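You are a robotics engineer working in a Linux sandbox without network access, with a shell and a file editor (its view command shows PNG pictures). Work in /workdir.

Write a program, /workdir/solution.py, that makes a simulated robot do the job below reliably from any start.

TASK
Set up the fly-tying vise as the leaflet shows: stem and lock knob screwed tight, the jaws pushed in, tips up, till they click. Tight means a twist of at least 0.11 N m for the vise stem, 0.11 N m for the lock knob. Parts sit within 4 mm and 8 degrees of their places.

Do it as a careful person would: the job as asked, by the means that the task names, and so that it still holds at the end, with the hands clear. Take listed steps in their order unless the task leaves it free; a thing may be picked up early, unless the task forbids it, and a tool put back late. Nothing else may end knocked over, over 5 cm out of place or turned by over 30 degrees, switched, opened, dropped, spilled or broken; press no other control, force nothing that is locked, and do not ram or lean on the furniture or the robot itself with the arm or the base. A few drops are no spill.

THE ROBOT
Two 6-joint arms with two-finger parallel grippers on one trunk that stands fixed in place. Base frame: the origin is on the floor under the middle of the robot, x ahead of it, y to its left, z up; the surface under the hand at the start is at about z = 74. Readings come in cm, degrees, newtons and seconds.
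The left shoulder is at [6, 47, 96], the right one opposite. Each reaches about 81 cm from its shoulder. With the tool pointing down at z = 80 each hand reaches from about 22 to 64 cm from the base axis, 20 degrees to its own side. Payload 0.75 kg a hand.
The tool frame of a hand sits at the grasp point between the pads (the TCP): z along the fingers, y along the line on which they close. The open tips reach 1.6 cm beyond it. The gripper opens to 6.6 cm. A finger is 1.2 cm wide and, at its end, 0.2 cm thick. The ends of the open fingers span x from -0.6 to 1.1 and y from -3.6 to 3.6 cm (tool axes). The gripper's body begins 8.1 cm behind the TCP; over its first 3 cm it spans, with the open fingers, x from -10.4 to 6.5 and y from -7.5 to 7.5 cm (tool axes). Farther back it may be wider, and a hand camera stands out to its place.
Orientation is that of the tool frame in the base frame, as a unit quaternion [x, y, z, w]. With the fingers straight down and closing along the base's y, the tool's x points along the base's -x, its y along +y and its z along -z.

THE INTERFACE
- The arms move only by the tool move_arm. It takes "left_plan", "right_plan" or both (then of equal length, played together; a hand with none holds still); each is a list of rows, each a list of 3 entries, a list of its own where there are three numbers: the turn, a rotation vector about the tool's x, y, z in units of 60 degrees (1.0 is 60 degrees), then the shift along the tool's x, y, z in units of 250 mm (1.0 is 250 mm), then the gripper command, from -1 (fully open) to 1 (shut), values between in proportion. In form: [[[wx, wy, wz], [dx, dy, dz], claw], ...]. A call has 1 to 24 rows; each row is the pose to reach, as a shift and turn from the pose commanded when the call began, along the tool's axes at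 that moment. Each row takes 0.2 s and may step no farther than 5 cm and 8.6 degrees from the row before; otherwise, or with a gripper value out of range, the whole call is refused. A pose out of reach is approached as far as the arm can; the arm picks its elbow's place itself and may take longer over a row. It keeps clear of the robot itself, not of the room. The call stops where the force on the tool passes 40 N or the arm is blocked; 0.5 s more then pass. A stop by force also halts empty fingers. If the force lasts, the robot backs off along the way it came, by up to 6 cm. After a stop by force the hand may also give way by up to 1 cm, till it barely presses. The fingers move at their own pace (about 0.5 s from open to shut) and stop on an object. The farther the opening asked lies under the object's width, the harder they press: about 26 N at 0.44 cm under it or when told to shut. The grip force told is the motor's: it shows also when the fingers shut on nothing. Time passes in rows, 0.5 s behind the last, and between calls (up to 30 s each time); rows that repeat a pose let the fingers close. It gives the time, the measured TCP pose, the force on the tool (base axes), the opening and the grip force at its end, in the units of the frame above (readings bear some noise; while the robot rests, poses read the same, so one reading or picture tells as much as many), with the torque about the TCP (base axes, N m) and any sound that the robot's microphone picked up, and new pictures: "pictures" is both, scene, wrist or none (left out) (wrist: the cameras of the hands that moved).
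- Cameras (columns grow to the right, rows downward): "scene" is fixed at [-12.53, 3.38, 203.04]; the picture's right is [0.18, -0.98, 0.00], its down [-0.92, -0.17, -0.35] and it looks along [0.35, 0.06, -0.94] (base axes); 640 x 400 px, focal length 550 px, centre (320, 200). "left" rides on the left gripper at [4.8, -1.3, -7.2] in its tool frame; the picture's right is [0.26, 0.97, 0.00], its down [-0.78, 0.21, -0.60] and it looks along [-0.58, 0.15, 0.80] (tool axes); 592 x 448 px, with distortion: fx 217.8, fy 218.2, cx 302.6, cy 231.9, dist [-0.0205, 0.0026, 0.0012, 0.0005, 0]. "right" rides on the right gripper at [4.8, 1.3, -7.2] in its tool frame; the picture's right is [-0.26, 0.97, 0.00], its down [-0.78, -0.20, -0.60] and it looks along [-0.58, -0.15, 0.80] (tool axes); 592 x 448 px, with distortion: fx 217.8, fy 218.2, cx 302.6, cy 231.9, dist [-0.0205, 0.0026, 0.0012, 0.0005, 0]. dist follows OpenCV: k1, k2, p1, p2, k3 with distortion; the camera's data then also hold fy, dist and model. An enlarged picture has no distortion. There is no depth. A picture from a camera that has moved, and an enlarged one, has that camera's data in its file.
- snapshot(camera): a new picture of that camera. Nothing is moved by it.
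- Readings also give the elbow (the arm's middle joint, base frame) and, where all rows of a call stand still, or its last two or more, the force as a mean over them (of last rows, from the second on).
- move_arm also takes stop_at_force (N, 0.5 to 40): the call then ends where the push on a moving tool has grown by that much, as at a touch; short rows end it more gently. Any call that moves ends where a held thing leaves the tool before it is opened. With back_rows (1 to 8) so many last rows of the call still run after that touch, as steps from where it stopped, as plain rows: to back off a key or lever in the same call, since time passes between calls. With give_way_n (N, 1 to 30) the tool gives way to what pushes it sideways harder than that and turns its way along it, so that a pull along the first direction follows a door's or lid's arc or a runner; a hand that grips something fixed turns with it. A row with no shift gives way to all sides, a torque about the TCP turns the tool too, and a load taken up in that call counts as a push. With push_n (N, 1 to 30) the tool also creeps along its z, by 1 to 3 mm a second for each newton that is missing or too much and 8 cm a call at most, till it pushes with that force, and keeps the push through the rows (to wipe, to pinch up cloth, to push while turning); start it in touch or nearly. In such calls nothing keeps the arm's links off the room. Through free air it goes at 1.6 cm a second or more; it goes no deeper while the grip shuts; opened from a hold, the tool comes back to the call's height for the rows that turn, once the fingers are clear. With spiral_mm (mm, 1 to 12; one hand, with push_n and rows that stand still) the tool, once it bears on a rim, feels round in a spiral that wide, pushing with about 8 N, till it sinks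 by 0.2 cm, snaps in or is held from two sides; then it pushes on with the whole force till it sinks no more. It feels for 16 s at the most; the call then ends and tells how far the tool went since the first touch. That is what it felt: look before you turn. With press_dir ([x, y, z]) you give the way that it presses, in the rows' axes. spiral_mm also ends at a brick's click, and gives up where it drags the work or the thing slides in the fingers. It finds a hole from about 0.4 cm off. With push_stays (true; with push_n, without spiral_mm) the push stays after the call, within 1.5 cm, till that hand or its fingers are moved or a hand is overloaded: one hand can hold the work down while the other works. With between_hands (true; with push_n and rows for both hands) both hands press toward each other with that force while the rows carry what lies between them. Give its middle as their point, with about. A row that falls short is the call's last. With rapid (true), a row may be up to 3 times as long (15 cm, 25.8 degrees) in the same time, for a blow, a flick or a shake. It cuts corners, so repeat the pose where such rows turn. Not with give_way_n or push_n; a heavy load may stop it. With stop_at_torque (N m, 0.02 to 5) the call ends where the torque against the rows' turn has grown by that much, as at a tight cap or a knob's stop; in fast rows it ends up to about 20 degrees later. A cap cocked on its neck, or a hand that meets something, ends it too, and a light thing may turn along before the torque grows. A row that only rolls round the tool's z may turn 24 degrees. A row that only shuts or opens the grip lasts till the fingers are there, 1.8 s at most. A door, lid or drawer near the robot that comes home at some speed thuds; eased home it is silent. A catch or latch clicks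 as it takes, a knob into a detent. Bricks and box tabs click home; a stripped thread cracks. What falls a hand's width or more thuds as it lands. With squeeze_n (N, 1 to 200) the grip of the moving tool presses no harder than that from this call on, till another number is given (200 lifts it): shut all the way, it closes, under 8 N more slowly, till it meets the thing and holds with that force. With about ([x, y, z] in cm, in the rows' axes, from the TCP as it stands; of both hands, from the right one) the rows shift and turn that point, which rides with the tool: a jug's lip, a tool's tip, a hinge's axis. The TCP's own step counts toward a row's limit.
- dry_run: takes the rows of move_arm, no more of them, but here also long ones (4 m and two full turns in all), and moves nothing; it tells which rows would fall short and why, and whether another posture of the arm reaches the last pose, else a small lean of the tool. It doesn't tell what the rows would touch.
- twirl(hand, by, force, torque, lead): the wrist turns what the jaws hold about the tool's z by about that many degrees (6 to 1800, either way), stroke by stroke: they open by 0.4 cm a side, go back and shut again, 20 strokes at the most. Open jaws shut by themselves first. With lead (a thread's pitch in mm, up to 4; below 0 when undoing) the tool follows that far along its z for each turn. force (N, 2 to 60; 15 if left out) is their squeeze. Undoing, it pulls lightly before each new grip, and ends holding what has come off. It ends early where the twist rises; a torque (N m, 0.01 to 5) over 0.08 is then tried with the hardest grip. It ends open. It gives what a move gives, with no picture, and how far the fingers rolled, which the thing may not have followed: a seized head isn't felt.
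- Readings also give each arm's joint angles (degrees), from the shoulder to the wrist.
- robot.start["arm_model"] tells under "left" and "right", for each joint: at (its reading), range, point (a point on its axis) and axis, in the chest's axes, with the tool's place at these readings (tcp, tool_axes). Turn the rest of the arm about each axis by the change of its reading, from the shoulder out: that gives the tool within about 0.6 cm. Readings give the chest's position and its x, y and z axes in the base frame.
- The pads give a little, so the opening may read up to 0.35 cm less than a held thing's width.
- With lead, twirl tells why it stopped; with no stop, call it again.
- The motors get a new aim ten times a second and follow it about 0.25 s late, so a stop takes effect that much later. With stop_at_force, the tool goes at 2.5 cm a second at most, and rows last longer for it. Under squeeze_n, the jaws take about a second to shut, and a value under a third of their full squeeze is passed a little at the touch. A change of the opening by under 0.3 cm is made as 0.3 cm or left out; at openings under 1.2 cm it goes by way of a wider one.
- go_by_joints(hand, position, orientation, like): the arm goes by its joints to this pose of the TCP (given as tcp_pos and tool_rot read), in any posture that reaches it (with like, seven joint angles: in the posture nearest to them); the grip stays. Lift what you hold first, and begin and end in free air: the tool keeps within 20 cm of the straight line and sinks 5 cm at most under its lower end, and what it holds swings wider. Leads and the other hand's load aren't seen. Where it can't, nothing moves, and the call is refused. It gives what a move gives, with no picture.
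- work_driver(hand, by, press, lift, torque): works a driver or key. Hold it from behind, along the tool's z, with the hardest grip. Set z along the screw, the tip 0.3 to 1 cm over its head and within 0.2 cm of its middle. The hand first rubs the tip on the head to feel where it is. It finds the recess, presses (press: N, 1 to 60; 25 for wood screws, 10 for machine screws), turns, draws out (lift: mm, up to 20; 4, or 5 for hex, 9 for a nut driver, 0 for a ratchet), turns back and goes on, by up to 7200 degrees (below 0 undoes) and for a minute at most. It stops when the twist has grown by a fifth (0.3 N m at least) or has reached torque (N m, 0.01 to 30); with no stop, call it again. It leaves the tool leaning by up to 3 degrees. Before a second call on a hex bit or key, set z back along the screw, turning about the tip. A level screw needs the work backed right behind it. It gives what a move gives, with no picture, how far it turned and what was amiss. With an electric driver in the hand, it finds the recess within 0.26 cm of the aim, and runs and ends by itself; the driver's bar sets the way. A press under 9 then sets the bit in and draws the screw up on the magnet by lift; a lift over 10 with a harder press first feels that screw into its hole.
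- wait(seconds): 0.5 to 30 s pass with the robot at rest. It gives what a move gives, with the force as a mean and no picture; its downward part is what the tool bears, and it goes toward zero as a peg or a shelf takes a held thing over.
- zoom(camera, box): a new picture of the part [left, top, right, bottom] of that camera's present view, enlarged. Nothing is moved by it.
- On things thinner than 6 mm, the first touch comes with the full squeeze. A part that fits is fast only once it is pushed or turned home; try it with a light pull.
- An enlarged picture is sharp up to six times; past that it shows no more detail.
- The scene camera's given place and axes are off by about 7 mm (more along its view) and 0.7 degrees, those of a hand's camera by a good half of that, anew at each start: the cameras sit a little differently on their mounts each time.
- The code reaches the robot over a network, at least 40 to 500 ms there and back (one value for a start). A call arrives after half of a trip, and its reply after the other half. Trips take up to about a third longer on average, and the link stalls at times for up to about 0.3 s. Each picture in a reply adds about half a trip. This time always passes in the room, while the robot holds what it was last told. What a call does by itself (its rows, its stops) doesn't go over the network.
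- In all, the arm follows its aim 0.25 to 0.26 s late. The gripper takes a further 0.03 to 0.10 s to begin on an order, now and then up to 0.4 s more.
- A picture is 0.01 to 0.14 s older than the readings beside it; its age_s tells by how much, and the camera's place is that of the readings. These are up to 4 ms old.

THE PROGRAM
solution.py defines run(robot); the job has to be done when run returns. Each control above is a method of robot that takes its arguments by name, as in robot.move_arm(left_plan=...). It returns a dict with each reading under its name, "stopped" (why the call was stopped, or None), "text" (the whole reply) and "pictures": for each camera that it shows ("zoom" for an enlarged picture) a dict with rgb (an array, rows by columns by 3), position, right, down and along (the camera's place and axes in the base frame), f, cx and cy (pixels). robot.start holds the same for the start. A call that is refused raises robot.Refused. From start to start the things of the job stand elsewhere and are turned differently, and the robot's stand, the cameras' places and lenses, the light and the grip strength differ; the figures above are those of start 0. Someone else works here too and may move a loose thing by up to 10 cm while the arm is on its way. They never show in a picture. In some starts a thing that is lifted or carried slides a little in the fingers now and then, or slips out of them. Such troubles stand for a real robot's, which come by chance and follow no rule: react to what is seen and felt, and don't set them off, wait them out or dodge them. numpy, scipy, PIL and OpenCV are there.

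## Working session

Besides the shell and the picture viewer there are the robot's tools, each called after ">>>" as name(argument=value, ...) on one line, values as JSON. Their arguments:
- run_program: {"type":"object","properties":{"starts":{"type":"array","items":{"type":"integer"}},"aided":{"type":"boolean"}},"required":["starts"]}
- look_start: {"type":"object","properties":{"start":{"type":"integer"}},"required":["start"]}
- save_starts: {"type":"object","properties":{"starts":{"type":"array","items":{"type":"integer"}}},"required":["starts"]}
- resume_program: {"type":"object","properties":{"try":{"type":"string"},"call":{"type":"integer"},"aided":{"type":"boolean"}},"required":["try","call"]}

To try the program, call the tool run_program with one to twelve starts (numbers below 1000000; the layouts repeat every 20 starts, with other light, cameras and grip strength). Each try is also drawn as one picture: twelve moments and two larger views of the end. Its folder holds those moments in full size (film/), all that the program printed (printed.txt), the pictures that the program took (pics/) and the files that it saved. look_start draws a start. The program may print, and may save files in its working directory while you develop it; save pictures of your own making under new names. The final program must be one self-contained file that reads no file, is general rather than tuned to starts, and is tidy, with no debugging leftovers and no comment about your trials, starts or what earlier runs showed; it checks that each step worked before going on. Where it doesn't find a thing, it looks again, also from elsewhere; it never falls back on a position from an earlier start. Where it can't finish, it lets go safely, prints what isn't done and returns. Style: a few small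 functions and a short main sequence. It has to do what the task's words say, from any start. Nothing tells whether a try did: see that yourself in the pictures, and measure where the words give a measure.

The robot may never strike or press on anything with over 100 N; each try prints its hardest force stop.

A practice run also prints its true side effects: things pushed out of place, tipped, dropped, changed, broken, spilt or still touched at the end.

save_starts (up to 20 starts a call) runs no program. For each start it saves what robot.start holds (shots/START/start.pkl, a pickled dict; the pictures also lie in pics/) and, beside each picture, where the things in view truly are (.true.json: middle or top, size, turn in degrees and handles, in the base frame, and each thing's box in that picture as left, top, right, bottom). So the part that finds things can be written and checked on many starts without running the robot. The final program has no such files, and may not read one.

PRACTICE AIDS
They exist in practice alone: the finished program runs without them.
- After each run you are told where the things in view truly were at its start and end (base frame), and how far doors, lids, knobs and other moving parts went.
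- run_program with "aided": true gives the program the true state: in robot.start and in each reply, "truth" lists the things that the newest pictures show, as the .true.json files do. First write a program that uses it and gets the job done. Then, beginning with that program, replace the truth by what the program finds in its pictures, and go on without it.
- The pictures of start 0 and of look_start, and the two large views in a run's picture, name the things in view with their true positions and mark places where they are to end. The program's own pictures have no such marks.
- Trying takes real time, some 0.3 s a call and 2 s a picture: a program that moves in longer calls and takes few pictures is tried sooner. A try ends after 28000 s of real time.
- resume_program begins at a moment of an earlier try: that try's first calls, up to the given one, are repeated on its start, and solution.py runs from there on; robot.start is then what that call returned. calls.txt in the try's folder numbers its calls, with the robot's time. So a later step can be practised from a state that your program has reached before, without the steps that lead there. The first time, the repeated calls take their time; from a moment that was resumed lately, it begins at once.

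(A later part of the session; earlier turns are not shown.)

```bash
cd /workdir; cat src/head.py src/geo.py src/shapes.py src/world.py src/find.py
```

```text
"""Sets up the fly-tying vise with two soft arms, guided by models of the parts fitted to the hand cameras' pictures."""

import collections
import contextlib
import copy
import functools
import itertools

import cv2
import numpy as np
from numpy.linalg import inv, norm
from scipy.spatial import ConvexHull
from scipy.spatial.transform import Rotation


class Trouble(Exception):
    """A step did not work out."""


# ---------------------------------------------------------------- geometry (cm, degrees, 4x4 poses)

X, Y, Z = np.eye(3)


def unit(v):
    return np.asarray(v, float) / norm(v)


def frame(position, axes=np.eye(3)):
    pose = np.eye(4)
    pose[:3, :3], pose[:3, 3] = axes, position
    return pose


def shift(x=0.0, y=0.0, z=0.0):
    return frame([x, y, z])


def turn(axis, degrees):
    return frame(np.zeros(3), Rotation.from_rotvec(unit(axis) * np.radians(degrees)).as_matrix())


def aligning(a, b):
    """The least turn that takes direction a to direction b."""
    return frame(np.zeros(3), Rotation.align_vectors([b], [a])[0].as_matrix())


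def apply(pose, points):
    return np.asarray(points) @ pose[:3, :3].T + pose[:3, 3]


def nudge(pose, twist):
    """A pose shifted by twist[:3] and turned about its own origin by twist[3:] (radians)."""
    return frame(pose[:3, 3] + twist[:3], Rotation.from_rotvec(twist[3:]).as_matrix() @ pose[:3, :3])


def offset(start, goal):
    """The twist that nudges start onto goal."""
    return np.r_[goal[:3, 3] - start[:3, 3], Rotation.from_matrix(goal[:3, :3] @ start[:3, :3].T).as_rotvec()]


def distance(a, b):
    """How far apart two poses are, with ten degrees counted as a centimetre."""
    return norm(offset(a, b) * np.repeat([1, 5.7], 3))


def products(*choices):
    """All products of one pose from each list."""
    return functools.reduce(lambda a, b: (a[:, None] @ np.array(b)).reshape(-1, 4, 4), choices, np.eye(4)[None])


def heading(v):
    return np.degrees(np.arctan2(v[1], v[0]))


def angle(a, b):
    return np.degrees(np.arccos(np.clip(unit(a) @ unit(b), -1, 1)))


def wrap(degrees, period=360.0):
    return (degrees + period / 2) % period - period / 2


def circle(radius, z, x=0.0, sides=28):
    a = np.arange(sides) * 2 * np.pi / sides
    radius *= 1 + 3.3 / sides ** 2
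    return np.c_[x + radius * np.cos(a), radius * np.sin(a), np.full(sides, z)]


def square(half, z):
    return np.array([[half, half, z], [-half, half, z], [-half, -half, z], [half, -half, z]])


def drum(radius, low, high, chamfer=0.0, x=0.0):
    """The corners of an upright cylinder with chamfered rims."""
    rings = {(radius - chamfer, low), (radius, low + chamfer), (radius, high - chamfer), (radius - chamfer, high)}
    return np.vstack([circle(r, z, x) for r, z in sorted(rings)])


def rod(start, end, radius):
    axis = np.subtract(end, start)
    return apply(frame(start) @ aligning(Z, axis), np.vstack([circle(radius, z, sides=14) for z in (0, norm(axis))]))


def block(xs, ys, zs, bevel=0.0):
    """The corners of a box with bevelled edges."""
    corners = np.array(list(itertools.product(xs, ys, zs)), float)
    inward = np.sign(corners.mean(0) - corners) * bevel
    return np.unique(np.vstack([corners + inward * (1 - axis) for axis in np.eye(3)]), axis=0)


def mirrored(corners):
    return np.vstack([corners, np.multiply(corners, [1, -1, 1])])


class Solid:
    """A convex piece. It hides things and blocks the hand; if it has a paint, its edges are sought in pictures."""

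    def __init__(self, points, paint=None, creases=True):
        self.points, self.paint, self.hull = np.asarray(points, float), paint, ConvexHull(points)
        self.planes = np.unique(self.hull.equations.round(4), axis=0)
        self.centre = (self.points.min(0) + self.points.max(0)) / 2
        self.radius = norm(self.points - self.centre, axis=1).max()
        face, corner = np.divmod(np.arange(self.hull.neighbors.size), 3)
        other = self.hull.neighbors.ravel()
        normals = self.hull.equations[face, :3], self.hull.equations[other, :3]
        ends = [self.points[self.hull.simplices[face, (corner + k) % 3]] for k in (1, 2)]
        bend = (normals[0] * normals[1]).sum(1)
        real = (face < other) & (bend < 0.9999)
        self.edges = np.stack([*ends, *normals], axis=1)[real]
        self.sharp = (bend[real] < 0.85) & creases

    def mark(self, line, normal):
        """Adds a closed line drawn on one face, such as the rim of a hole."""
        normals = np.tile(normal, (len(line), 1))
        self.edges = np.concatenate([self.edges, np.stack([line, np.roll(line, 1, 0), normals, normals], axis=1)])
        self.sharp = np.r_[self.sharp, np.ones(len(line), bool)]
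        return self

    def cloud(self):
        """Points spread over the surface."""
        spacing = 1.3 if not self.paint else 0.6 if self.hull.volume > 1.1 else 0.25
        n = int(2 * self.radius / spacing) + 1
        weights = np.array([(i, j, n - i - j) for i in range(n + 1) for j in range(n + 1 - i)]) / n
        points = np.vstack([self.points, *(weights @ self.points[self.hull.simplices])])
        return points[np.unique(np.round(points / spacing) @ [1, 1e3, 1e6], return_index=True)[1]]

    def gap(self, points):
        return (points @ self.planes[:, :3].T + self.planes[:, 3]).max(-1)

    def hides(self, eye, points):
        """Which of the points lie behind this solid as seen from the eye."""
        rays, middle = points - eye, self.centre - eye
        along = np.clip(rays @ middle / (rays * rays).sum(1), 0, 1)
        near = norm(rays * along[:, None] - middle, axis=1) < self.radius
        slope = rays[near] @ self.planes[:, :3].T + 1e-12
        meet = -(self.planes[:, :3] @ eye + self.planes[:, 3] + 0.015) / slope
        near[near] = np.where(slope < 0, meet, 0).max(1, initial=0) < np.where(slope > 0, meet, 1).min(1, initial=1)
        return near


def cloud(solids):
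    return np.vstack([solid.cloud for solid in solids])


def clearance(points, obstacles, most=3.0):
    """The least distance from the points to the obstacles, a list of poses with their solids."""
    for pose, solids in obstacles:
        local = apply(inv(pose), points)
        low, high = local.min(0) - most, local.max(0) + most
        for solid in solids:
            first, last = solid.hull.min_bound, solid.hull.max_bound
            if (first < high).all() and (last > low).all():
                near = local[((local > first - most) & (local < last + most)).all(1)]
                most = min(most, solid.gap(near).min(initial=most))
    return most


# ---------------------------------------------------------------- the things and the hands

TABLE_HEIGHT, BOARD, PLATE = 74.0, 0.8, 1.65
UPRIGHT, UPSIDE_DOWN, LYING, ON_SIDE = np.eye(4), turn(X, 180), turn(Y, 90), [turn(X, 90), turn(X, -90)]


def tube(radius, bore, height, paint):
    return Solid(drum(radius, 0, height, 0.05), paint, False).mark(circle(bore, height), Z).mark(circle(bore, 0), -Z)


def part_shapes():
    """Parts that go on the stem have its axis as their z and point along x. The first solid is the one looked for."""
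    level = shift(z=1.1) @ LYING
    return {
        "table": [Solid(block((18, 110), (-70, 90), (-5, 0))), Solid(block((-20, 19), (-70, 70), (0, 10)))],
        "pedestal": [Solid(block((-3.5, 11.5), (-5.5, 5.5), (0.04, PLATE), 0.32), "green", False),
                     Solid(drum(1.4, 1.45, 2.8, 0.15), "steel").mark(circle(0.53, 2.8), Z)],
        "stem board": [Solid(block((-9, 9), (-8, 8), (0, 0.73)), "brown"),
                       Solid(drum(1.37, 0.73, 2) + [5, 4, 0], "brown")],
        "jaws board": [Solid(block((-10.5, 10.5), (-9.5, 9.5), (0, 0.73)), "brown")],
        "leaflet": [Solid(mirrored([(0, 21, 0.6), (0.4, 21, 0), (14.9, 21, 26.5), (15.3, 21, 26.3)]), "white", False)],
        "stem": [Solid(drum(0.6, 2.8, 14.6), "steel"), Solid(drum(1.08, 1, 2.8, 0.08), "steel", False).mark(circle(1, 2.8), Z),
                 Solid(np.vstack([circle(0.27, 0), drum(0.38, 0.25, 1)]), "steel", False), Solid(drum(0.28, 16.6, 17.6, 0.07), "steel", False),
                 Solid(np.vstack([square(0.4, 14.6), square(0.4, 16.5), square(0.3, 16.6)]), "steel")],
        "dish": [Solid(drum(3.2, 0, 1.36, x=5.4), "white").mark(circle(2.9, 1.36, 5.4), Z),
                 tube(1.1, 0.63, 2, "white"), Solid(block((1, 2.2), (-0.6, 0.6), (0, 0.9)), "white")],
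        "sleeve": [tube(0.9, 0.72, 6.5, "brass")],
        "cradle": [tube(1.09, 0.72, 2, "black"), Solid(rod((1.1, 0, 1.1), (12.6, 0, 1.1), 0.17), "steel", False),
                   *[Solid(rod((13, 0, 3.7), end, 0.18), "steel", False)
                     for end in ((13, 0, 1.5), (13, 1, 4.65), (13, -1, 4.65))]],
        "head": [Solid(block((1.17, 3.58), (-1.08, 1.08), (0.02, 2.18)), "blue").mark(apply(level, square(0.43, 3.58)), X),
                 Solid(block((-1.17, 1.17), (-1.17, 1.17), (0, 2.2)), "blue")
                 .mark(square(0.44, 2.2), Z).mark(square(0.44, 0), -Z),
                 Solid(apply(level, drum(0.8, -2.4, -1, 0.08)), "brass", False),
                 Solid(rod((-2.95, -0.2, 1.1), (-2.95, -3.4, 1.1), 0.22), "steel", False),
                 Solid(rod((-3.1, -3.4, 1.1), (-4.3, -3.4, 1.1), 0.42), "black", False)],
        "knob": [Solid(drum(1.18, 0.52, 1.5, 0.09), "brass", False).mark(circle(1.09, 1.5), Z).mark(circle(0.38, 1.5), Z),
                 Solid(drum(0.79, 0, 0.56, 0.04), "brass").mark(circle(0.38, 0), -Z)],
        "jaws": [Solid(block((2, 5.82), (-0.76, 0.76), (-0.77, 0.77), 0.08), "black", False),
                 Solid(apply(LYING, np.vstack([square(0.29, 0), square(0.4, 0.14), square(0.4, 2)])), "steel"),
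                 Solid(mirrored([(2.75, 0.3, 0.77), (5.3, 0.3, 0.77), (2.75, 0.3, 1.15), (5.3, 0.3, 1.3)]), "brass"),
                 Solid(mirrored([(5.82, 0.6, -0.6), (5.82, 0.6, 0.72), (7.3, 0.45, 0.3), (9.2, 0.13, 1.73),
                                 (9.2, 0.13, 2.02)]), "steel", False)]}


SHAPES = part_shapes()
CORNERS = {name: np.vstack([solid.points for solid in solids]) for name, solids in SHAPES.items()}
HAND_BODY = [Solid(block((-2.7, 3.3), (-7.6, 7.6), (-11.5, -8))), Solid(block((-3, 3), (-3.5, 3.5), (-24, -11.5))),
             Solid(mirrored([(-10.6, 2.4, -9.8), (-10, 2.4, -14.6), (-6, 2.4, -8.7), (-2.7, 2.4, -11), (-2.7, 2.4, -14)])),
             Solid(mirrored([(3.3, 2.3, -7.4), (3.3, 2.3, -9), (5.6, 2.3, -9.2), (6.7, 2.3, -7.9), (5.6, 2.3, -6.9)]))]
FOREARM_BODY = [Solid(drum(3.5, -2, 32))]


@functools.lru_cache(200)
def fingers(gap):
    tip = [(x, y, 1.6) for x in (-0.2, 0.8) for y in (0.03, 0.2)]
    root = [(-2.25, 0.58, -4.5), (-2.25, 2.6, -4.5), (2.15, 0.58, -4.5), (2.15, 2.6, -4.5)]
    pieces = (np.array(tip + root), "black"), (block((-2.7, 3.1), (0.55, 3.3), (-8.2, -4), 0.5), None)
    return [Solid((points + [0, gap / 2, 0]) * [1, s, 1], paint, False) for points, paint in pieces for s in (1, -1)]


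@functools.lru_cache(200)
def hand_cloud(gap):
    return cloud(fingers(gap) + HAND_BODY)


HAND_CORNERS = np.unique(np.vstack([solid.points for solid in fingers(3) + HAND_BODY]) * [1, 0, 1], axis=0)
# ---------------------------------------------------------------- what the robot believes

def doubt(cm, degrees, cm_z=None, degrees_z=None):
    """Standard deviations for a twist."""
    return np.r_[cm, cm, cm if cm_z is None else cm_z,
                 np.radians([degrees, degrees, degrees if degrees_z is None else degrees_z])]


# How a thing may move unnoticed, by what it is in touch with.
STRAYS = {"table": doubt(0.35, 0, 0, 4), "pedestal": doubt(0.03, 0.4, 0.4, 6), "place": doubt(0.02, 0.3, 0.02, 4),
          "hand": np.array([0.2, 0.05, 0.2, 0.02, 0.1, 0.02])}


class Belief:
    """A Kalman filter over named poses and parameter vectors."""

    def __init__(self):
        self.value, self.span, self.cov = {}, {}, np.zeros((0, 0))

    def reset(self, name, value, spread):
        """Gives an entry a new value with these standard deviations, unrelated to all other entries."""
        if name not in self.span:
            self.span[name] = slice(len(self.cov), len(self.cov) + len(spread))
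            self.cov = np.pad(self.cov, (0, len(spread)))
        self.value[name] = value
        self.cov[self.span[name]] = self.cov[:, self.span[name]] = 0
        self.loosen(name, spread)

    def loosen(self, name, spread, pivot=None, own_axes=False):
        """Adds doubt to an entry; a pose may have turned about a pivot in its parent's frame."""
        root = np.kron(np.eye(2), self.value[name][:3, :3]) * spread if own_axes else np.diag(spread)
        if pivot is not None:
            root[:3, 3:] = np.cross(root[3:, 3:], self.value[name][:3, 3] - pivot).T
        self.cov[self.span[name], self.span[name]] += root @ root.T

    def moved(self, step):
        return {name: nudge(v, step[self.span[name]]) if v.ndim == 2 else v + step[self.span[name]]
                for name, v in self.value.items()}

    def slope(self, pose_of, names):
        """How the twist of a pose worked out from the named entries changes with all entries."""
        now, slope = pose_of(self.value), np.zeros((6, len(self.cov)))
        for name in names:
            v, span = self.value[name], self.span[name]
            for k, step in enumerate(np.eye(span.stop - span.start) * 1e-4):
                changed = {**self.value, name: nudge(v, step) if v.ndim == 2 else v + step}
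                slope[:, span.start + k] = offset(now, pose_of(changed)) / 1e-4
        return slope

    def root(self):
        powers, ways = np.linalg.eigh(self.cov)
        return ways * np.sqrt(np.maximum(powers, 0))

    def fork(self):
        twin = copy.copy(self)
        twin.__dict__ = {key: copy.copy(item) for key, item in self.__dict__.items()}
        return twin


class World(Belief):
    """The poses of all things and the errors of both arms, kept up to date from pictures."""

    def __init__(self):
        super().__init__()
        self.parent, self.joints, self.shapes = {"table": None}, {}, dict(SHAPES)
        self.placed, self.fastened, self.turned = set(), set(), {"stem": 0, "knob": 0}
        self.reset("table", shift(z=TABLE_HEIGHT), doubt(0, 0, 0.2))

    def add_hand(self, side, mount):
        self.reset(side, np.zeros(6), np.zeros(6))
        self.reset(side + " errors", np.zeros(12), [1.5, 2.0, 2.0, 3.5, 2.5, 3.0, 0, 0.5, 0.7, 2.0, 2.0, 0])
        self.reset(side + " camera", mount, doubt(0.3, 0.45))
        self.parent[side + " camera"] = side

    def hand_read(self, side, joints, gap):
        """Takes a new reading; what the error model misses is allowed to change with the distance moved."""
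        keep = np.exp(-np.abs(joints - self.joints.get(side, np.inf)).max() / 25)
        self.value[side] = self.value[side] * keep
        self.cov[self.span[side]] *= keep
        self.cov[:, self.span[side]] *= keep
        self.loosen(side, doubt(0.2, 0.4) * np.sqrt(1 - keep ** 2))
        self.joints[side], self.shapes[side] = joints, fingers(round(gap, 2)) + HAND_BODY[:3]

    def joint_errors(self, side, joints, value=None):
        errors = (value or self.value)[side + " errors"]
        return errors[:6] + errors[6:] * leverage(side, joints)

    def pose(self, name, value=None):
        value = value or self.value
        if name in self.joints:
            joints = self.joints[name]
            return nudge(hand_pose(name, joints + self.joint_errors(name, joints, value)), value[name])
        return self.pose(self.parent[name], value) @ value[name] if self.parent[name] else value[name]

    def chain(self, name):
        """The entries that a pose depends on."""
        if name in self.joints:
            return {name, name + " errors"}
        return {name} | (self.chain(self.parent[name]) if self.parent[name] else set())

    def put(self, name, pose, spread, parent="table", pivot=None):
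        """Says where a thing is (base frame), how well that is known, and what it moves with from now on."""
        back = inv(self.pose(parent))
        self.reset(name, back @ pose, np.zeros(6))
        self.loosen(name, spread, None if pivot is None else apply(back, pivot))
        self.parent[name] = parent

    def attach(self, name, parent, source=None):
        """Lets a thing, or a new copy of the source's pose, move with another from now on."""
        if source:
            self.reset(name, np.eye(4), np.zeros(6))
        shared = np.eye(len(self.cov))
        self.value[name], shared[self.span[name]] = self.relative(source or name, parent)
        self.parent[name], self.cov = parent, shared @ self.cov @ shared.T

    def things(self):
        return [name for name in self.shapes if self.knows(name)]

    def knows(self, name):
        return name in (None, *self.joints) or name in self.parent and self.knows(self.parent[name])

    def riders(self, name):
        """The things that move with this one."""
        return [other for other in self.things() if other != name and name in self.chain(other)]

    def obstacles(self, ignored):
        forearms = {side + " forearm": (forearm(side, joints + self.joint_errors(side, joints)), FOREARM_BODY)
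                    for side, joints in self.joints.items() if side not in ignored}
        return {name: (self.pose(name), self.shapes[name]) for name in self.things() if name not in ignored} | forearms

    def height_at(self, spot):
        """The height of what a thing would rest on at this spot."""
        tops = [top for name, top in (("stem board", BOARD), ("jaws board", BOARD), ("pedestal", PLATE))
                if name in self.parent
                and SHAPES[name][0].gap(apply(inv(self.pose(name)), spot) * [1, 1, 0] + 0.4 * Z) < 0]
        return self.pose("table")[2, 3] + max(tops, default=0)

    def scene(self, picture, value=None):
        """All things as that camera sees them."""
        eye = inv(self.pose(picture.eye, value))
        return {name: (eye @ self.pose(name, value), self.shapes[name]) for name in self.things()} | picture.hands

    def keep(self, picture, name):
        """Lets a picture be used after the hands have moved on."""
        picture.hands = {side: seen for side, seen in self.scene(picture).items() if side in self.joints}
        self.attach(name, "table", picture.eye)
        picture.eye = name

    def outline(self, picture, name, value=None):
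        scene = self.scene(picture, value)
        return Outline(picture, *scene[name], scene.values(), 250)

    def relative(self, name, parent):
        """The pose of one thing in another's frame, and how it changes with all entries."""
        def pose_of(value):
            return inv(self.pose(parent, value)) @ self.pose(name, value)
        return pose_of(self.value), self.slope(pose_of, self.chain(name) | self.chain(parent))

    def tie(self, picture, name):
        """A thing put where a picture shows it shares that camera's errors along the table."""
        slopes = (self.outline(picture, name).slopes() @ self.relative(name, picture.eye)[1]).reshape(-1, len(self.cov))
        own, shared = self.span[name].start + np.array([0, 1, 5]), np.eye(len(self.cov))
        shared[own] = 2 * shared[own] - np.linalg.lstsq(slopes[:, own], slopes, rcond=None)[0]
        self.cov = shared @ self.cov @ shared.T

    def fit(self, picture, name, worst=0.45):
        """Fits a thing to a picture just taken, and learns from it if it fits. Gives the misfit, None if out of view."""
        outline, root = self.outline(picture, name), self.root()
        if len(outline.points) < 15:
            return None
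        slope = self.relative(name, picture.eye)[1] @ root
        steps = search(outline.thinned(120), slope, np.random.default_rng(0))
        for reach in (7, 4, 3):
            outline = self.outline(picture, name, self.moved(root @ steps))
            if len(outline.points) < 15:
                return None
            step, left = refine(outline, slope, steps, reach)
            steps = steps + step
        misfit = outline.misfit(outline.pixels + outline.slopes() @ slope @ step, 1.5) + 0.004 * steps @ steps
        if misfit < worst:
            self.value, self.cov = self.moved(root @ steps), root @ left @ root.T
        return misfit

    def track(self, picture, name, fitted=()):
        """Like fit, but also tries whether the thing has slipped or been pushed. Tells whether it fitted.

        If that has shifted the camera, the things fitted to the picture before are fitted again."""
        parent, trials = "place" if name in self.placed else self.parent[name], []
        for stray in 0, 1, 3:
            trial = self.fork()
            trial.loosen(name, stray * STRAYS.get(parent, STRAYS["hand"]), np.zeros(3) if parent in HANDED else None)
            trial.loosen(picture.side, stray * doubt(0.25, 0.4) * (parent != picture.side))
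            misfit = trial.fit(picture, name)
            if misfit is not None and misfit < 0.45:
                trials.append((misfit + 0.06 * stray, stray, trial))
                if misfit < 0.12 + 0.2 * stray:
                    break
        _, stray, best = min(trials, default=(0, 0, self))
        self.__dict__ = best.__dict__
        for other in fitted:
            if stray and self.parent[other] != picture.side:
                self.fit(picture, other)
        return bool(trials)
# ---------------------------------------------------------------- finding things

ANY_WAY = range(0, 360, 15)
# For each thing: the ways it may rest, how far it may lean there, and which ways it may point.
RESTS = {"pedestal": ([UPRIGHT], 0, ANY_WAY), "stem board": ([UPRIGHT], 0, ANY_WAY),
         "jaws board": ([UPRIGHT], 0, range(0, 180, 15)), "leaflet": ([UPRIGHT], 0, range(-48, 49, 8)),
         "head": ([UPRIGHT, UPSIDE_DOWN, ON_SIDE[1]], 2, ANY_WAY), "jaws": ([shift(z=1), UPRIGHT, *ON_SIDE], 2, ANY_WAY),
         "dish": ([UPRIGHT, UPSIDE_DOWN], 3, ANY_WAY), "cradle": ([turn(Y, 3), *ON_SIDE], 4, ANY_WAY),
         "sleeve": ([UPRIGHT, LYING], 6, ANY_WAY), "knob": ([UPRIGHT, UPSIDE_DOWN, LYING], 14, ANY_WAY),
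         "stem": ([shift(z=0.2), turn(Y, 92)], 1.5, ANY_WAY)}
ROUND = ("sleeve", "knob", "stem")


def blobs(world, picture, name):
    """Patches of a thing's paint that known things don't explain: how badly sized each is, and its ray."""
    solid, eye = SHAPES[name][name == "stem"], world.pose(picture.eye)
    mask = np.uint8(picture.paints == PAINTS.index(solid.paint.replace("steel", "white")))
    for pose, pieces in world.scene(picture).values():
        for piece in pieces:
            seen = apply(pose, piece.points)
            if piece.paint not in {None, "brown", "green"} - {solid.paint} and seen[:, 2].min() > 1:
                rim = cv2.convexHull(picture.pixels(seen).astype(np.int32))
                cv2.polylines(cv2.fillConvexPoly(mask, rim, 0), [rim], True, 0, 5)
    _, _, sizes, middles = cv2.connectedComponentsWithStats(cv2.morphologyEx(mask, cv2.MORPH_OPEN, np.ones((3, 3))))
    for box, middle in zip(sizes[1:], middles[1:]):
        ray = picture.ray(middle)
        depth = (world.pose("table")[2, 3] + solid.centre[2] - eye[2, 3]) / (eye[2, :3] @ ray)
        share = box[4] * (depth / picture.f) ** 2 * norm(ray) ** -1 / (solid.hull.area / 4)
        spot, cut = apply(eye, depth * ray), not picture.inside(np.array([box[:2], box[:2] + box[2:4]]), 0).all()
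        if depth > 0 and 18 < spot[0] < 90 and -45 < spot[1] < 65 and 0.12 < share < 4:
            yield abs(np.log(share)) + 0.5 * cut + depth / 60, picture, spot


def guesses(world, name, picture, spot):
    """Rough poses for a thing seen at a spot, each with its misfit."""
    eye, solids, (rests, _, yaws) = world.pose(picture.eye), SHAPES[name], RESTS[name]
    key, ray = solids[name == "stem"], spot - eye[:3, 3]
    reach = np.linspace(-0.5, 0.5, 11) * key.radius
    shifts = np.array(list(itertools.product(reach, reach, [0])))
    blockers = [(pose, pieces[:4]) for pose, pieces in [world.scene(picture)[picture.side]]]
    for rest in rests:
        rest = shift(z=world.height_at(spot) - (CORNERS[name] @ rest[2, :3]).min()) @ rest
        middle = apply(rest, key.centre)
        at = eye[:3, 3] + ray * (middle[2] - eye[2, 3]) / ray[2]
        for yaw in [0] if name in ROUND and abs(rest[2, 2]) > 0.9 else yaws:
            pose = frame(at) @ turn(Z, yaw) @ frame(-middle) @ rest
            outline = Outline(picture, inv(eye) @ pose, solids, blockers, 70).thinned(70)
            if outline.shown > 0.25:
                cm = 0.05 * key.radius + 0.1 * norm(apply(eye, outline.points) - at, axis=1)
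                moved = picture.pixels(outline.points + (shifts @ eye[:3, :3])[:, None])
                misfits = outline.misfit(moved, cm * picture.f / outline.points[:, 2])
                yield misfits.min(), picture, frame(shifts[misfits.argmin()]) @ pose, at


def evidence(world, pictures, name):
    """Fits a thing to each of the pictures that shows it. Gives how much they speak for it."""
    total = 0
    for picture in pictures:
        shown = world.outline(picture, name).shown
        misfit = world.fit(picture, name) if shown > 0.25 else None
        total += 0 if misfit is None else shown * max(0.45 - misfit, -0.25)
        if total < 0 and picture is pictures[0] and world.parent[name] == "table":
            break
    return total


def trials_on_table(world, pictures, name):
    """Tries the likeliest poses of a thing that lies about. Gives each outcome with how much speaks for it."""
    spots, trials, lean, size = [], [], RESTS[name][1], SHAPES[name][0].radius
    for _, picture, spot in sorted((b for p in pictures for b in blobs(world, p, name)), key=lambda b: b[0]):
        if sum(norm(spot - other) < 2 + size for _, other in spots) < 2 + (name == "leaflet"):
            spots.append((picture, spot))
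    rough = sorted((guess for spot in spots[:7] for guess in guesses(world, name, *spot)), key=lambda guess: guess[0])
    for _, picture, pose, pivot in rough[:14]:
        if len(trials) < 6 and not any(support > 0.3 and distance(pose, trial.pose(name)) < 2.5 for support, trial in trials):
            trial = world.fork()
            trial.put(name, pose, doubt(0.25 + 0.1 * size, lean, 0.3 * (lean > 0), 7), pivot=pivot)
            trial.tie(picture, name)
            support = evidence(trial, sorted(pictures, key=lambda p: p is not picture), name)
            afloat = max(abs((trial.pose(name) - pose)[2, 3]) - 0.6, 0)
            trials.append((support * (0.8 if pose[2, 2] < -0.5 else 1) - afloat / 2, trial))
    return trials


def trials_on_vise(world, pictures, name):
    """Like trials_on_table, for a part that may be on the vise."""
    (place, way, run), rough, trials = PLACES[name], [], []
    scenes = [world.scene(picture) for picture in pictures]
    step = 2 if name == "cradle" else 10
    yaws = [0] if name in ROUND or name == "jaws" else range(0, 360, step)
    for short in np.arange(0, 0.1 if name in SWIVELS and "knob" in world.fastened else run, 0.7):
        for pose in spun(place @ frame(-way * short), yaws):
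            outlines = [Outline(picture, scene[HOSTS[name]][0] @ pose, SHAPES[name], scene.values(), 70)
                        for picture, scene in zip(pictures, scenes)]
            support = sum(o.shown * (0.6 - o.misfit(o.pixels, 0.3 * o.scales)) for o in outlines if o.shown > 0.1)
            rough.append((support + 0.03 * (short == 0), world.pose(HOSTS[name]) @ pose))
    for support, pose in sorted(rough, key=lambda guess: -guess[0])[:4]:
        trial = world.fork()
        trial.put(name, pose, doubt(0.3 if name == "jaws" else 0.05, 1.5, 0.3, step / 2), "pedestal")
        trials.append((evidence(trial, pictures, name) + (name == "cradle") * support / 2, trial))
    return trials


def discover(world, pictures, name, searches=(trials_on_table,)):
    """Looks for a thing all over some pictures, and learns its pose if it is found. Tells whether it was."""
    blank = world.fork()
    blank.parent.pop(name, None)
    trials = [trial for search_for in searches for trial in search_for(blank, pictures, name)]
    support, best = max(trials, key=lambda trial: trial[0], default=(0, None))
    log('discover', name, [round(float(s), 2) for s, _ in trials], best and (best.parent[name], err(np.eye(4), best.pose(name))), truth(name))  #dev
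    if support > 0.12:
        world.__dict__ = best.__dict__
    return support > 0.12


def take_stock(world, pictures, on_vise=None):
    """Checks the things on the table against some pictures, and looks for those that are missing."""
    for name in sorted(RESTS, key=lambda name: name == on_vise):
        if name not in world.parent:
            mounted = name == on_vise and world.knows(HOSTS.get(name, ""))
            discover(world, pictures, name, [trials_on_table] + [trials_on_vise] * mounted)
        elif world.parent[name] == "table":
            trial, showing = world.fork(), [p for p in pictures if world.outline(p, name).shown > 0.6]
            trial.loosen(name, STRAYS["table"])
            if evidence(trial, showing, name) > 0.08:
                world.__dict__ = trial.__dict__
            elif showing:
                discover(world, pictures, name)
```

```bash
cd /workdir; cat src/arm.py src/plan.py
```

```text
# ---------------------------------------------------------------- moving and looking

PLAY, SAG = np.array([0.3, 0.72, 0.48, 0.22, 0.15, 0.22]), np.array([0, 1.3, 0.9, 0, 0, 0])
STIFFNESS, SIDEWAYS = np.array([1.3, 3.5, 4.0, 0.8, 1.4, 0.5]), np.array([True, False, False, True, False, True])
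PARKED, OPEN, SPREAD, BUMP = np.array([10.0, -25, 110, 0, 85, 10]), 6.6, 1.6, 16


def read_pose(reply, side):
    return frame(reply[side + "_tcp_pos"], Rotation.from_quat(reply[side + "_tool_rot"]).as_matrix())


def camera_pose(data):
    return frame(data["position"], Rotation.from_matrix(np.c_[data["right"], data["down"], data["along"]]).as_matrix())


def pointing(azimuth, tilt):
    """The tool turned down and then tilted towards an azimuth, with its camera on the lower side."""
    return turn(Z, azimuth) @ turn(Y, 180 - tilt)


def densified(path, step):
    pieces = [np.linspace(a, b, int(np.abs(b - a).max() / step) + 2)[1:] for a, b in zip(path, path[1:])]
    return np.vstack([path[0], *pieces])


def strides(poses):
    """The distances and angles from each pose to the next."""
    turns = Rotation.from_matrix(poses[:, :3, :3])
    return norm(np.diff(poses[:, :3, 3], axis=0), axis=1), np.degrees((turns[:-1].inv() * turns[1:]).magnitude())


def room_among(things, side, poses, points, most):
    """How near a hand's forearm and some points that ride on it come to the things, and the thin things to its body."""
    axes = [apply(pose, np.linspace(0 * Z, FOREARM * Z, 11)) for pose in forearm(side, joint_angles(side, np.array(poses)))]
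    most = clearance(np.vstack(axes), things.values(), most + 4) - 4
    most = clearance(np.vstack([apply(pose, points) for pose in poses]), things.values(), most)
    for pose, solids in [things[thin] for thin in ("stem", "cradle") if thin in things]:
        most = clearance(apply(pose, cloud(solids)), [(hand, HAND_BODY) for hand in poses], most + 0.4) - 0.4
    return most


class Arm:
    """One arm. Poses given to it are true ones: its errors, sag and friction are made up for."""

    def __init__(self, robot, world, side):
        self.robot, self.world, self.side, self.lens = robot, world, side, robot.start["pictures"][side]
        self.mount = inv(read_pose(robot.start, side)) @ camera_pose(self.lens)
        self.lag, self.claw, self.width, self.wood, self.other, self.latest = np.zeros(6), -1.0, 0, None, None, None
        world.add_hand(side, self.mount)
        self.read(robot.start)
        self.aim = self.command_for(self.joints, self.lag)

    @property
    def pose(self):
        return self.world.pose(self.side)

    def read(self, reply):
        joints = np.delete(reply[self.side + "_joint angles"], 2)
        self.joints = sharpened(self.side, joints, read_pose(reply, self.side))
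        self.gap, self.force = reply[self.side + "_finger_gap"], np.array(reply[self.side + "_contact_force"])
        self.world.hand_read(self.side, self.joints, self.gap)

    def command_for(self, joints, lag):
        return joints + lag - SAG * leverage(self.side, joints)

    def joints_for(self, poses):
        true = joint_angles(self.side, poses)
        return true - self.world.joint_errors(self.side, true - self.world.joint_errors(self.side, true))

    def rows(self, commands):
        steps = inv(hand_pose(self.side, self.aim)) @ hand_pose(self.side, commands)
        turns = Rotation.from_matrix(steps[:, :3, :3]).as_rotvec(degrees=True)
        return [[(t / 60).tolist(), (s / 25).tolist(), self.claw] for t, s in zip(turns, steps[:, :3, 3])]

    def play(self, commands, **options):
        """Sends joint commands, one a row. A first step that is too long for a row is halved."""
        if strides(hand_pose(self.side, np.array([self.aim, commands[0]])))[0][0] > 4.7:
            self.play((self.aim + commands[:1]) / 2)
        try:
            reply = self.robot.move_arm(**{self.side + "_plan": self.rows(commands)}, pictures="none", **options)
        except self.robot.Refused as refusal:
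            raise Trouble(f"a move was refused: {refusal}") from None
        self.read(reply)
        self.aim = np.copy(self.joints if reply["stopped"] or "out of reach" in reply["text"] else commands[-1])
        if reply["stopped"]:
            raise Trouble(f"the {self.side} arm was stopped: {reply['stopped']}")
        return reply

    def rest(self):
        """Takes it that the hand hangs free, so that what it is off its command is friction and sag alone."""
        self.lag = np.clip((self.aim - self.command_for(self.joints, 0) + self.lag) / 2, -PLAY, PLAY)
        self.aim = self.command_for(self.joints, self.lag)

    def leads(self, path):
        """How far the command has to lead each joint along a path to overcome its friction."""
        lags = [self.lag]
        for move in np.diff(path, axis=0):
            lags.append(np.clip(lags[-1] + 8 * move, -PLAY, PLAY))
        self.lag = lags[-1]
        return np.array(lags)

    def commands(self, path, speed):
        """Joint commands along a path, one a row."""
        path = densified(path, 0.2)
        commands = densified(np.vstack([self.aim, self.command_for(path, self.leads(path))]), 0.3)
        cm, degrees = strides(hand_pose(self.side, commands))
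        effort = np.cumsum(np.maximum(cm / (speed / 5), degrees / min(7.5, speed)))
        return commands[1:][np.searchsorted(effort, np.linspace(0, effort[-1], int(effort[-1]) + 2)[1:])]

    def follow(self, path, speed=21, touching=False):
        commands = self.commands(path, speed)
        for part in np.array_split(commands, len(commands) // 24 + 1):
            self.play(part)
        if not touching:
            self.rest()

    def straight(self, start, goal):
        """The postures along a straight line near the present pose."""
        twist = offset(start, goal)
        shares = np.linspace(0, 1, int(norm(twist * np.repeat([1, 20], 3))) + 2)
        return self.joints_for(np.array([nudge(start, s * twist - self.world.value[self.side]) for s in shares]))

    def slide(self, goal, speed=8, start=None):
        """Moves straight to a pose. With a start, the hand is in touch and its command goes on from there."""
        path = self.straight(self.pose if start is None else start, goal)
        if np.abs(np.diff(path, axis=0)).max() > 40:
            raise Trouble("the wrist is at the end of its travel")
        return self.follow(path, speed, touching=start is not None)

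    def lean(self, forces):
        """How far the commands have to lead the soft joints for the hand to push with these forces."""
        here, *others = neighbours(self.side, self.joints)
        return np.dot(forces, np.transpose([(other - here)[:3, 3] for other in others])) / np.radians(10) / STIFFNESS

    def creep(self, poses, shakes, forces=0 * Z):
        """Goes through near poses, one a row, while a shake frees the joints that set the hand sideways of friction."""
        path = self.joints_for(np.array([nudge(pose, -self.world.value[self.side]) for pose in poses]))
        lags = self.leads(np.vstack([self.joints, path]))[1:]
        onward = np.clip(12 * np.diff(path, axis=0, prepend=path[:1]), -1, 1)
        lags[:, SIDEWAYS] = (PLAY * (onward + (shakes * np.resize([1, -1], len(path)))[:, None]))[:, SIDEWAYS]
        self.lag = lags[-1]
        return self.play(self.command_for(path, lags) + self.lean(forces))

    def settle(self, goal, within=0.15):
        """Brings the free hand to a near pose as exactly as it can."""
        for tries in range(7):
            miss = distance(self.pose, goal)
            if norm(self.force) > BUMP:
                return self.ease()
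            if miss > 1.2:
                self.slide(goal)
            elif miss > within + 0.04 * tries:
                self.creep([goal] * 7, np.r_[np.linspace(2.6, 0.7, 6), 0])
                self.rest()

    def roll(self, degrees):
        """Turns the hand about its own axis by the last joint alone. Gives the twist then felt about the upright."""
        turns = np.linspace(0, degrees, int(abs(degrees) / 23) + 2)[1:]
        return self.play(self.aim + np.outer(turns, np.eye(6)[5] * HANDED[self.side]))[self.side + "_wrist_torque"][2]

    def relax(self):
        """Sets the command midway in the joints' friction, so that the hand stays put when it is jolted."""
        self.lag = np.zeros(6)
        self.play(self.command_for(self.joints, self.lag)[None])

    def bearable(self, force, reach):
        """A force cut down so that the command leads the hand by no more than reach; else it would count as blocked."""
        here, ahead = hand_pose(self.side, self.joints + np.outer([0, 1], self.lean(force)))[:, :3, 3]
        return force * reach / max(norm(ahead - here), reach)

    def ease(self):
        """Gives way until the hand no longer pushes on anything."""
        self.play(self.aim[None])
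        for _ in range(8):
            if norm(self.force) > 7:
                self.play((self.aim + self.lean(4 * unit(self.force)))[None])
        self.rest()

    def set_gap(self, gap, squeeze=200):
        self.claw = float(np.clip(1 - 2 * gap / OPEN, -1, 1))
        self.play(self.aim[None], squeeze_n=squeeze)

    def open_for(self, width):
        self.width = width
        self.set_gap(width + SPREAD)

    def holds(self):
        return max(self.width - 0.55, 0.1) < self.gap < self.width + 0.3

    def clearance(self, path, most=3.0):
        """How near the hand, its load and the forearm come to anything along a path of postures."""
        world, load = self.world, self.world.riders(self.side)
        points = np.vstack([hand_cloud(round(self.gap, 1))]
                           + [apply(inv(self.pose) @ world.pose(name), cloud(SHAPES[name])) for name in load])
        poses = hand_pose(self.side, path + world.joint_errors(self.side, path))
        return room_among(world.obstacles([self.side, *load]), self.side, poses, points, most)

    def travel(self, pose_or_joints):
        """Goes through free air by the joints, backing off, lifting and drawing in the arm as far as is needed."""
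        goal = pose_or_joints if pose_or_joints.ndim == 1 else self.joints_for(pose_or_joints)
        if np.abs(self.joints - goal).max() < 1.5:
            return
        wanted, routes = min(2.5, self.clearance(np.array([self.joints, goal])) - 0.3), []
        retreats = self.joints_for(self.pose @ np.array([shift(z=-back) for back in (4, 8, 13)]))
        starts = [self.joints] + [j for j in retreats if strain(j) < np.inf and np.abs(j - self.joints).max() < 60]
        lifts = (0, 0), (6, 0), (12, 0), (14, 10), (22, 5), (30, 20), (42, 20), (55, 35)
        for start, (lift, fold) in itertools.product(starts, lifts):
            ups = np.clip([start, goal] + np.array([0, -lift, fold, 0, 0, 0]), LOWEST - 3, HIGHEST + 3)
            path = np.array([self.joints, start, *ups, goal])
            routes.append((self.clearance(densified(path, 2.5)), path))
            if routes[-1][0] >= wanted:
                break
        room, path = max(routes, key=lambda route: route[0])
        if room < min(wanted, 0):
            raise Trouble("there is no free way for the " + self.side + " arm")
        for _ in range(3):
            self.follow(path)
            path = np.array([self.joints, goal])
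            if np.abs(path[0] - goal).max() < 1.5:
                break
            if norm(self.force) > BUMP:
                raise Trouble("the " + self.side + " arm has run into something")

    def park(self):
        if not self.world.riders(self.side):
            self.travel(PARKED)

    def face(self, target, distance, tilts=(0, 15, 30, 45), azimuths=range(-90, 91, 15), dislike=None):
        """Points the camera at a spot from a handy direction. Tells whether there was one."""
        ways = list(itertools.product(tilts, azimuths))
        poses = np.array([frame(target) @ pointing(a, t) @ shift(1, 0, 7 - distance) for t, a in ways])
        joints = self.joints_for(poses)
        cost = strain(joints) + np.abs(joints - self.joints).max(1) / 300 + [tilts.index(t) / 6 for t, _ in ways]
        cost += [dislike(pose @ self.mount[:, 3]) for pose in poses] if dislike else 0
        for k in np.argsort(cost)[:min(25, np.isfinite(cost).sum())]:
            if self.clearance(joints[k][None]) > 2.5:
                self.travel(joints[k])
                return True
        return False

    def picture(self, points):
        """A picture enlarged to just take in the points."""
        lens, seen = self.lens, apply(inv(self.world.pose(self.side + " camera")), points)
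        size = np.array(lens["rgb"].shape[1::-1])
        pixels = np.clip([lens["cx"], lens["cy"]] + lens["f"] * seen[:, :2] / np.maximum(seen[:, 2:], 1), 0, size)
        half = size / 2 * np.clip((np.ptp(pixels, axis=0) / size).max(), 0.18, 1)
        middle = np.clip((pixels.min(0) + pixels.max(0)) / 2, half, size - half)
        box = np.r_[middle - half, middle + half].round().astype(int).tolist()
        data = self.robot.zoom(camera=self.side, box=box)["pictures"]["zoom"]
        self.joints = sharpened(self.side, self.joints, camera_pose(data) @ inv(self.mount))
        self.world.hand_read(self.side, self.joints, self.gap)
        first = self.wood is None
        self.wood = wood_colour(data["rgb"]) if first else self.wood
        self.latest = Picture(self.side, data, self.wood)
        if first:
            self.world.fit(self.latest, self.side)
        return self.latest

    def wide_picture(self):
        return self.picture(apply(self.pose, block((-1.5, 6), (-5, 5), (0, 1.6))))

    def look(self, *names, at=None, margin=1.5):
        """Takes a picture of a thing, or of a spot, and fits what shows. Tells whether the first thing fitted."""
        world = self.world
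        spots = np.vstack([apply(world.pose(name), CORNERS[name]) for name in names]) if at is None else at[None]
        picture = self.picture((spots[:, None] + margin * np.vstack([np.eye(3), -np.eye(3)])).reshape(-1, 3))
        fitted = [world.track(picture, name, names[:k]) for k, name in enumerate(names)]
        for other in RESTS if at is None else ():
            if world.knows(other) and other not in (*names, "leaflet"):
                world.fit(picture, other, 0.3)
        return fitted[0]
# ---------------------------------------------------------------- choosing grasps

# Where a part may be gripped: round about the z of this pose, or flat across its y. Some handles are makeshift ones.
Handle = collections.namedtuple("Handle", "pose width cost flat", defaults=(0, False))
MAKESHIFT = 1.5
HANDLES = {"pedestal": [Handle(shift(z=2.3), 2.76)], "dish": [Handle(shift(z=1), 2.2)], "knob": [Handle(shift(z=1), 2.38)],
           "stem": [Handle(shift(z=4.5 + up), 1.2, 0.08 * up) for up in (0, 2, 4)],
           "sleeve": [Handle(shift(z=5.5), 1.8), Handle(shift(z=4), 1.8, 0.16)],
           "cradle": [Handle(shift(z=1), 2.18), *[Handle(shift(x, 0, 1.1) @ LYING, 0.34, MAKESHIFT + x / 20) for x in (3, 7)]],
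           "head": [Handle(shift(0.3, 0, 1.1), 2.34, 0, True), Handle(shift(2.4, 0, 1.1) @ ON_SIDE[0], 2.16, MAKESHIFT, True)],
           "jaws": [Handle(shift(3.9), 1.52, 0, True), Handle(shift(3.9, 0, 0.23) @ ON_SIDE[0], 2.0, MAKESHIFT, True)]}
TILTS = [sign * tilt for tilt in (0, 12, 24, 34, 42, 50, 58, 66, 75, 90, 105, 120, 135, 150, 165) for sign in (1, -1)][1:]
# For each part, in the leaflet's order: where it is set on its host, the way it goes in, and for how far.
PLACES = {"stem": (shift(z=2.3) @ turn(Z, -6.5), -Z, 0.5), "dish": (shift(z=4.6), -Z, 14.8),
          "sleeve": (shift(z=6.6), -Z, 12.8), "cradle": (shift(z=13.1) @ turn(Z, -50), -Z, 6.3),
          "head": (shift(z=14.6), -Z, 3.0), "knob": (shift(z=2.8), -Z, 0.27), "jaws": (shift(1.58, 0, 1.1), -X, 2.0)}
HOSTS = {name: "pedestal" for name in PLACES} | {"head": "stem", "knob": "head", "jaws": "head"}
MATES = {name: "stem" for name in PLACES} | {"stem": "pedestal", "knob": "head", "jaws": "head"}
PERIODS = {"stem": 90, "sleeve": 1, "knob": 1}
# The parts that turn freely on the stem, and by how many degrees they may be off.
SWIVELS = {"dish": 5, "cradle": 3.5}


def seat(world, name):
    return world.pose(HOSTS[name]) @ PLACES[name][0]


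def spun(pose, yaws=ANY_WAY):
    return products([pose], [turn(Z, yaw) for yaw in yaws])


@functools.cache
def grasps(name):
    """Tool poses in the part's frame, and what speaks against each."""
    poses, costs = [], []
    for handle in HANDLES[name]:
        ways = products(spun(handle.pose, (0, 180) if handle.flat else ANY_WAY), [pointing(0, t) for t in TILTS],
                        [shift(-0.2, 0, -depth) for depth in (0, 0.5, 0.9, 1.15)])
        on_rest = (ways[:, 2, 3] + (ways[:, 2, :3] @ HAND_CORNERS.T).min(1) < -0.58) & (handle is HANDLES["jaws"][0])
        poses.append(ways[~on_rest])
        costs.append((handle.cost + np.resize([0, 0.08, 0.2, 0.56], len(ways)) + 0.35 * (ways[:, 2, 0] > 0.3))[~on_rest])
    return np.concatenate(poses), np.concatenate(costs)


def handle_at(name, grasp):
    return min(HANDLES[name], key=lambda h: norm(h.pose[:3, 3] - grasp[:3, 3]) + 3 * abs(h.pose[:3, 2] @ grasp[:3, 1]))


def effort(arm, starts, ends):
    """How awkward it is for an arm to slide from some tool poses to others; endless where it can't."""
    poses = np.array([starts, ends])
    lowest = poses[..., 2, 3] + (poses[..., 2, :3] @ HAND_CORNERS.T).min(-1) - arm.world.pose("table")[2, 3]
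    joints = joint_angles(arm.side, poses) - arm.world.value[arm.side + " errors"][:6]
    able = ((lowest > 0.25) & (poses[..., 2, 2] < 0.2)).all(0) & (np.abs(joints[0] - joints[1]).max(-1) < 130)
    return np.where(able, strain(joints).max(0), np.inf)


def room_to_grip(arm, name, grasp, pose, entry):
    """How freely the hand gets to and from a part at this pose, and holds it at the entry pose."""
    world, (held, width, *_), hand = arm.world, handle_at(name, grasp), pose @ grasp
    open_hand, limbs = hand_cloud(width + SPREAD), [solid for solid in SHAPES[name] if solid.gap(held[:3, 3]) > 0.95]
    room = min(clearance(apply(grasp, open_hand), [(np.eye(4), SHAPES[name])], 0.6) + 0.1,
               clearance(apply(grasp, hand_cloud(width)), [(np.eye(4), limbs)], 0.6) + 0.1,
               *[clearance(limb.cloud, [(grasp, fingers(width))], 0.6) + 0.02 for limb in limbs if name == "cradle"])
    if name in SWIVELS and world.parent.get("head") == "pedestal":
        room = min(room, clearance(apply(hand, hand_cloud(width)), [(world.pose("head"), SHAPES["head"])]) - 0.4)
    others = world.obstacles([arm.side, name] + [arm.other.side] * (not world.riders(arm.other.side)))
    way_in = [hand @ shift(z=-back) for back in (2.5, 4.5, 7)]
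    for things, poses in (others, [hand]), (others, [entry @ grasp]), (others | {name: (pose, SHAPES[name])}, way_in):
        if room > 0:
            room = room_among(things, arm.side, poses, open_hand, room)
    return room


def choose(arm, name, start, goals, entries, goal_costs):
    """The best way for an arm to bring a part to one of the goals, each by way of its entry pose.

    The part is taken at start, or is in the hand if that is None. Gives the cost, the grasp and the goal."""
    if start is None:
        options, costs, needed = inv(arm.world.value[name])[None], np.zeros(1), -0.15
    else:
        (options, costs), needed = grasps(name), 0
        costs = costs + 1.2 * effort(arm, start @ options @ shift(z=-7), start @ options)
    options, costs = options[costs < np.inf], costs[costs < np.inf]
    totals = costs + effort(arm, entries[:, None] @ options, goals[:, None] @ options) + np.reshape(goal_costs, (-1, 1))
    rooms, best = {}, (np.inf, None, None)

    def room(grasp, pose, entry):
        key = (np.round(pose @ grasp, 1) + 0).tobytes()
        if key not in rooms:
            rooms[key] = room_to_grip(arm, name, grasp, pose, entry)
        return rooms[key]

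    for g, k in zip(*np.divmod(np.argsort(totals, axis=None), max(len(options), 1))):
        if totals[g, k] >= best[0] or len(rooms) > (3000 if best[1] is None else 600):
            break
        least = 0.7 if start is None else room(options[k], start, start)
        least = min(least, room(options[k], goals[g], entries[g])) if least > needed else least
        cost = totals[g, k] + 0.7 - least + 12 * max(0, 0.25 - least)
        if least > needed and cost < best[0]:
            best = cost, options[k], goals[g]
    return best


def between(start, goal):
    """Like goals_for, for a thing that is slid from one pose to another."""
    return goal[None], start[None], 0


def goals_for(world, name):
    """The poses in which a part may be let go on the vise, their entry poses, and what speaks against each."""
    (_, way, run), shorts = PLACES[name], np.array([0, 4, 6, 8] if name == "dish" else [0])
    places = spun(seat(world, name), range(0, 360, max(PERIODS.get(name, 360), 15)))
    goals, entries = [products(places, [frame(-way * short) for short in by]) for by in (shorts, 0 * shorts + run + 1)]
    return goals, entries, np.resize(0.6 * np.sqrt(shorts), len(goals))


def clear_spots(world, name, rest):
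    """The poses in which a part, resting in a given way, would lie level and clear of other things; handy ones first."""
    others = world.obstacles([name, *HANDED, "table", "stem board", "jaws board"]).values()
    spots = np.array(list(itertools.product(range(30, 54, 3), range(-14, 30, 3), [0])))
    points, ways = apply(rest, cloud(SHAPES[name])), circle(1, 0, sides=8)
    foot = np.r_[points.mean(0)[:2], points[:, 2].min()]
    rim = points[(points @ ways.T).argmax(0)] - foot + ways
    for spot in spots[norm(spots - [35, 2, 0], axis=1).argsort()]:
        level, *steps = {world.height_at(spot + point) for point in (*rim, *rim / 2)}
        if not steps and clearance(points + spot + level * Z - foot, others, 4) > 3:
            yield frame(spot + level * Z - foot) @ rest


def spare_places(arms, name):
    """Clear places to lay a part down, each with how hard it is to bring it to the vise from there, like goals_for."""
    world, rests = arms[0].world, products(spun(np.eye(4), range(0, 360, 45)), RESTS[name][0])
    poses = np.reshape([pose for rest in rests for pose in itertools.islice(clear_spots(world, name, rest), 0, 5, 2)], (-1, 4, 4))
    onward, costs = {}, []
    for pose in poses:
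        key = (np.round(pose[:, 2 * (name in ROUND):], 1) + 0).tobytes()
        if key not in onward:
            onward[key] = min(choose(arm, name, pose, *goals_for(world, name))[0] for arm in arms)
        costs.append(min(onward[key], 6) + angle(pose[:3, 2], Z) / 60)
    return poses, shift(z=3) @ poses, np.array(costs)
```

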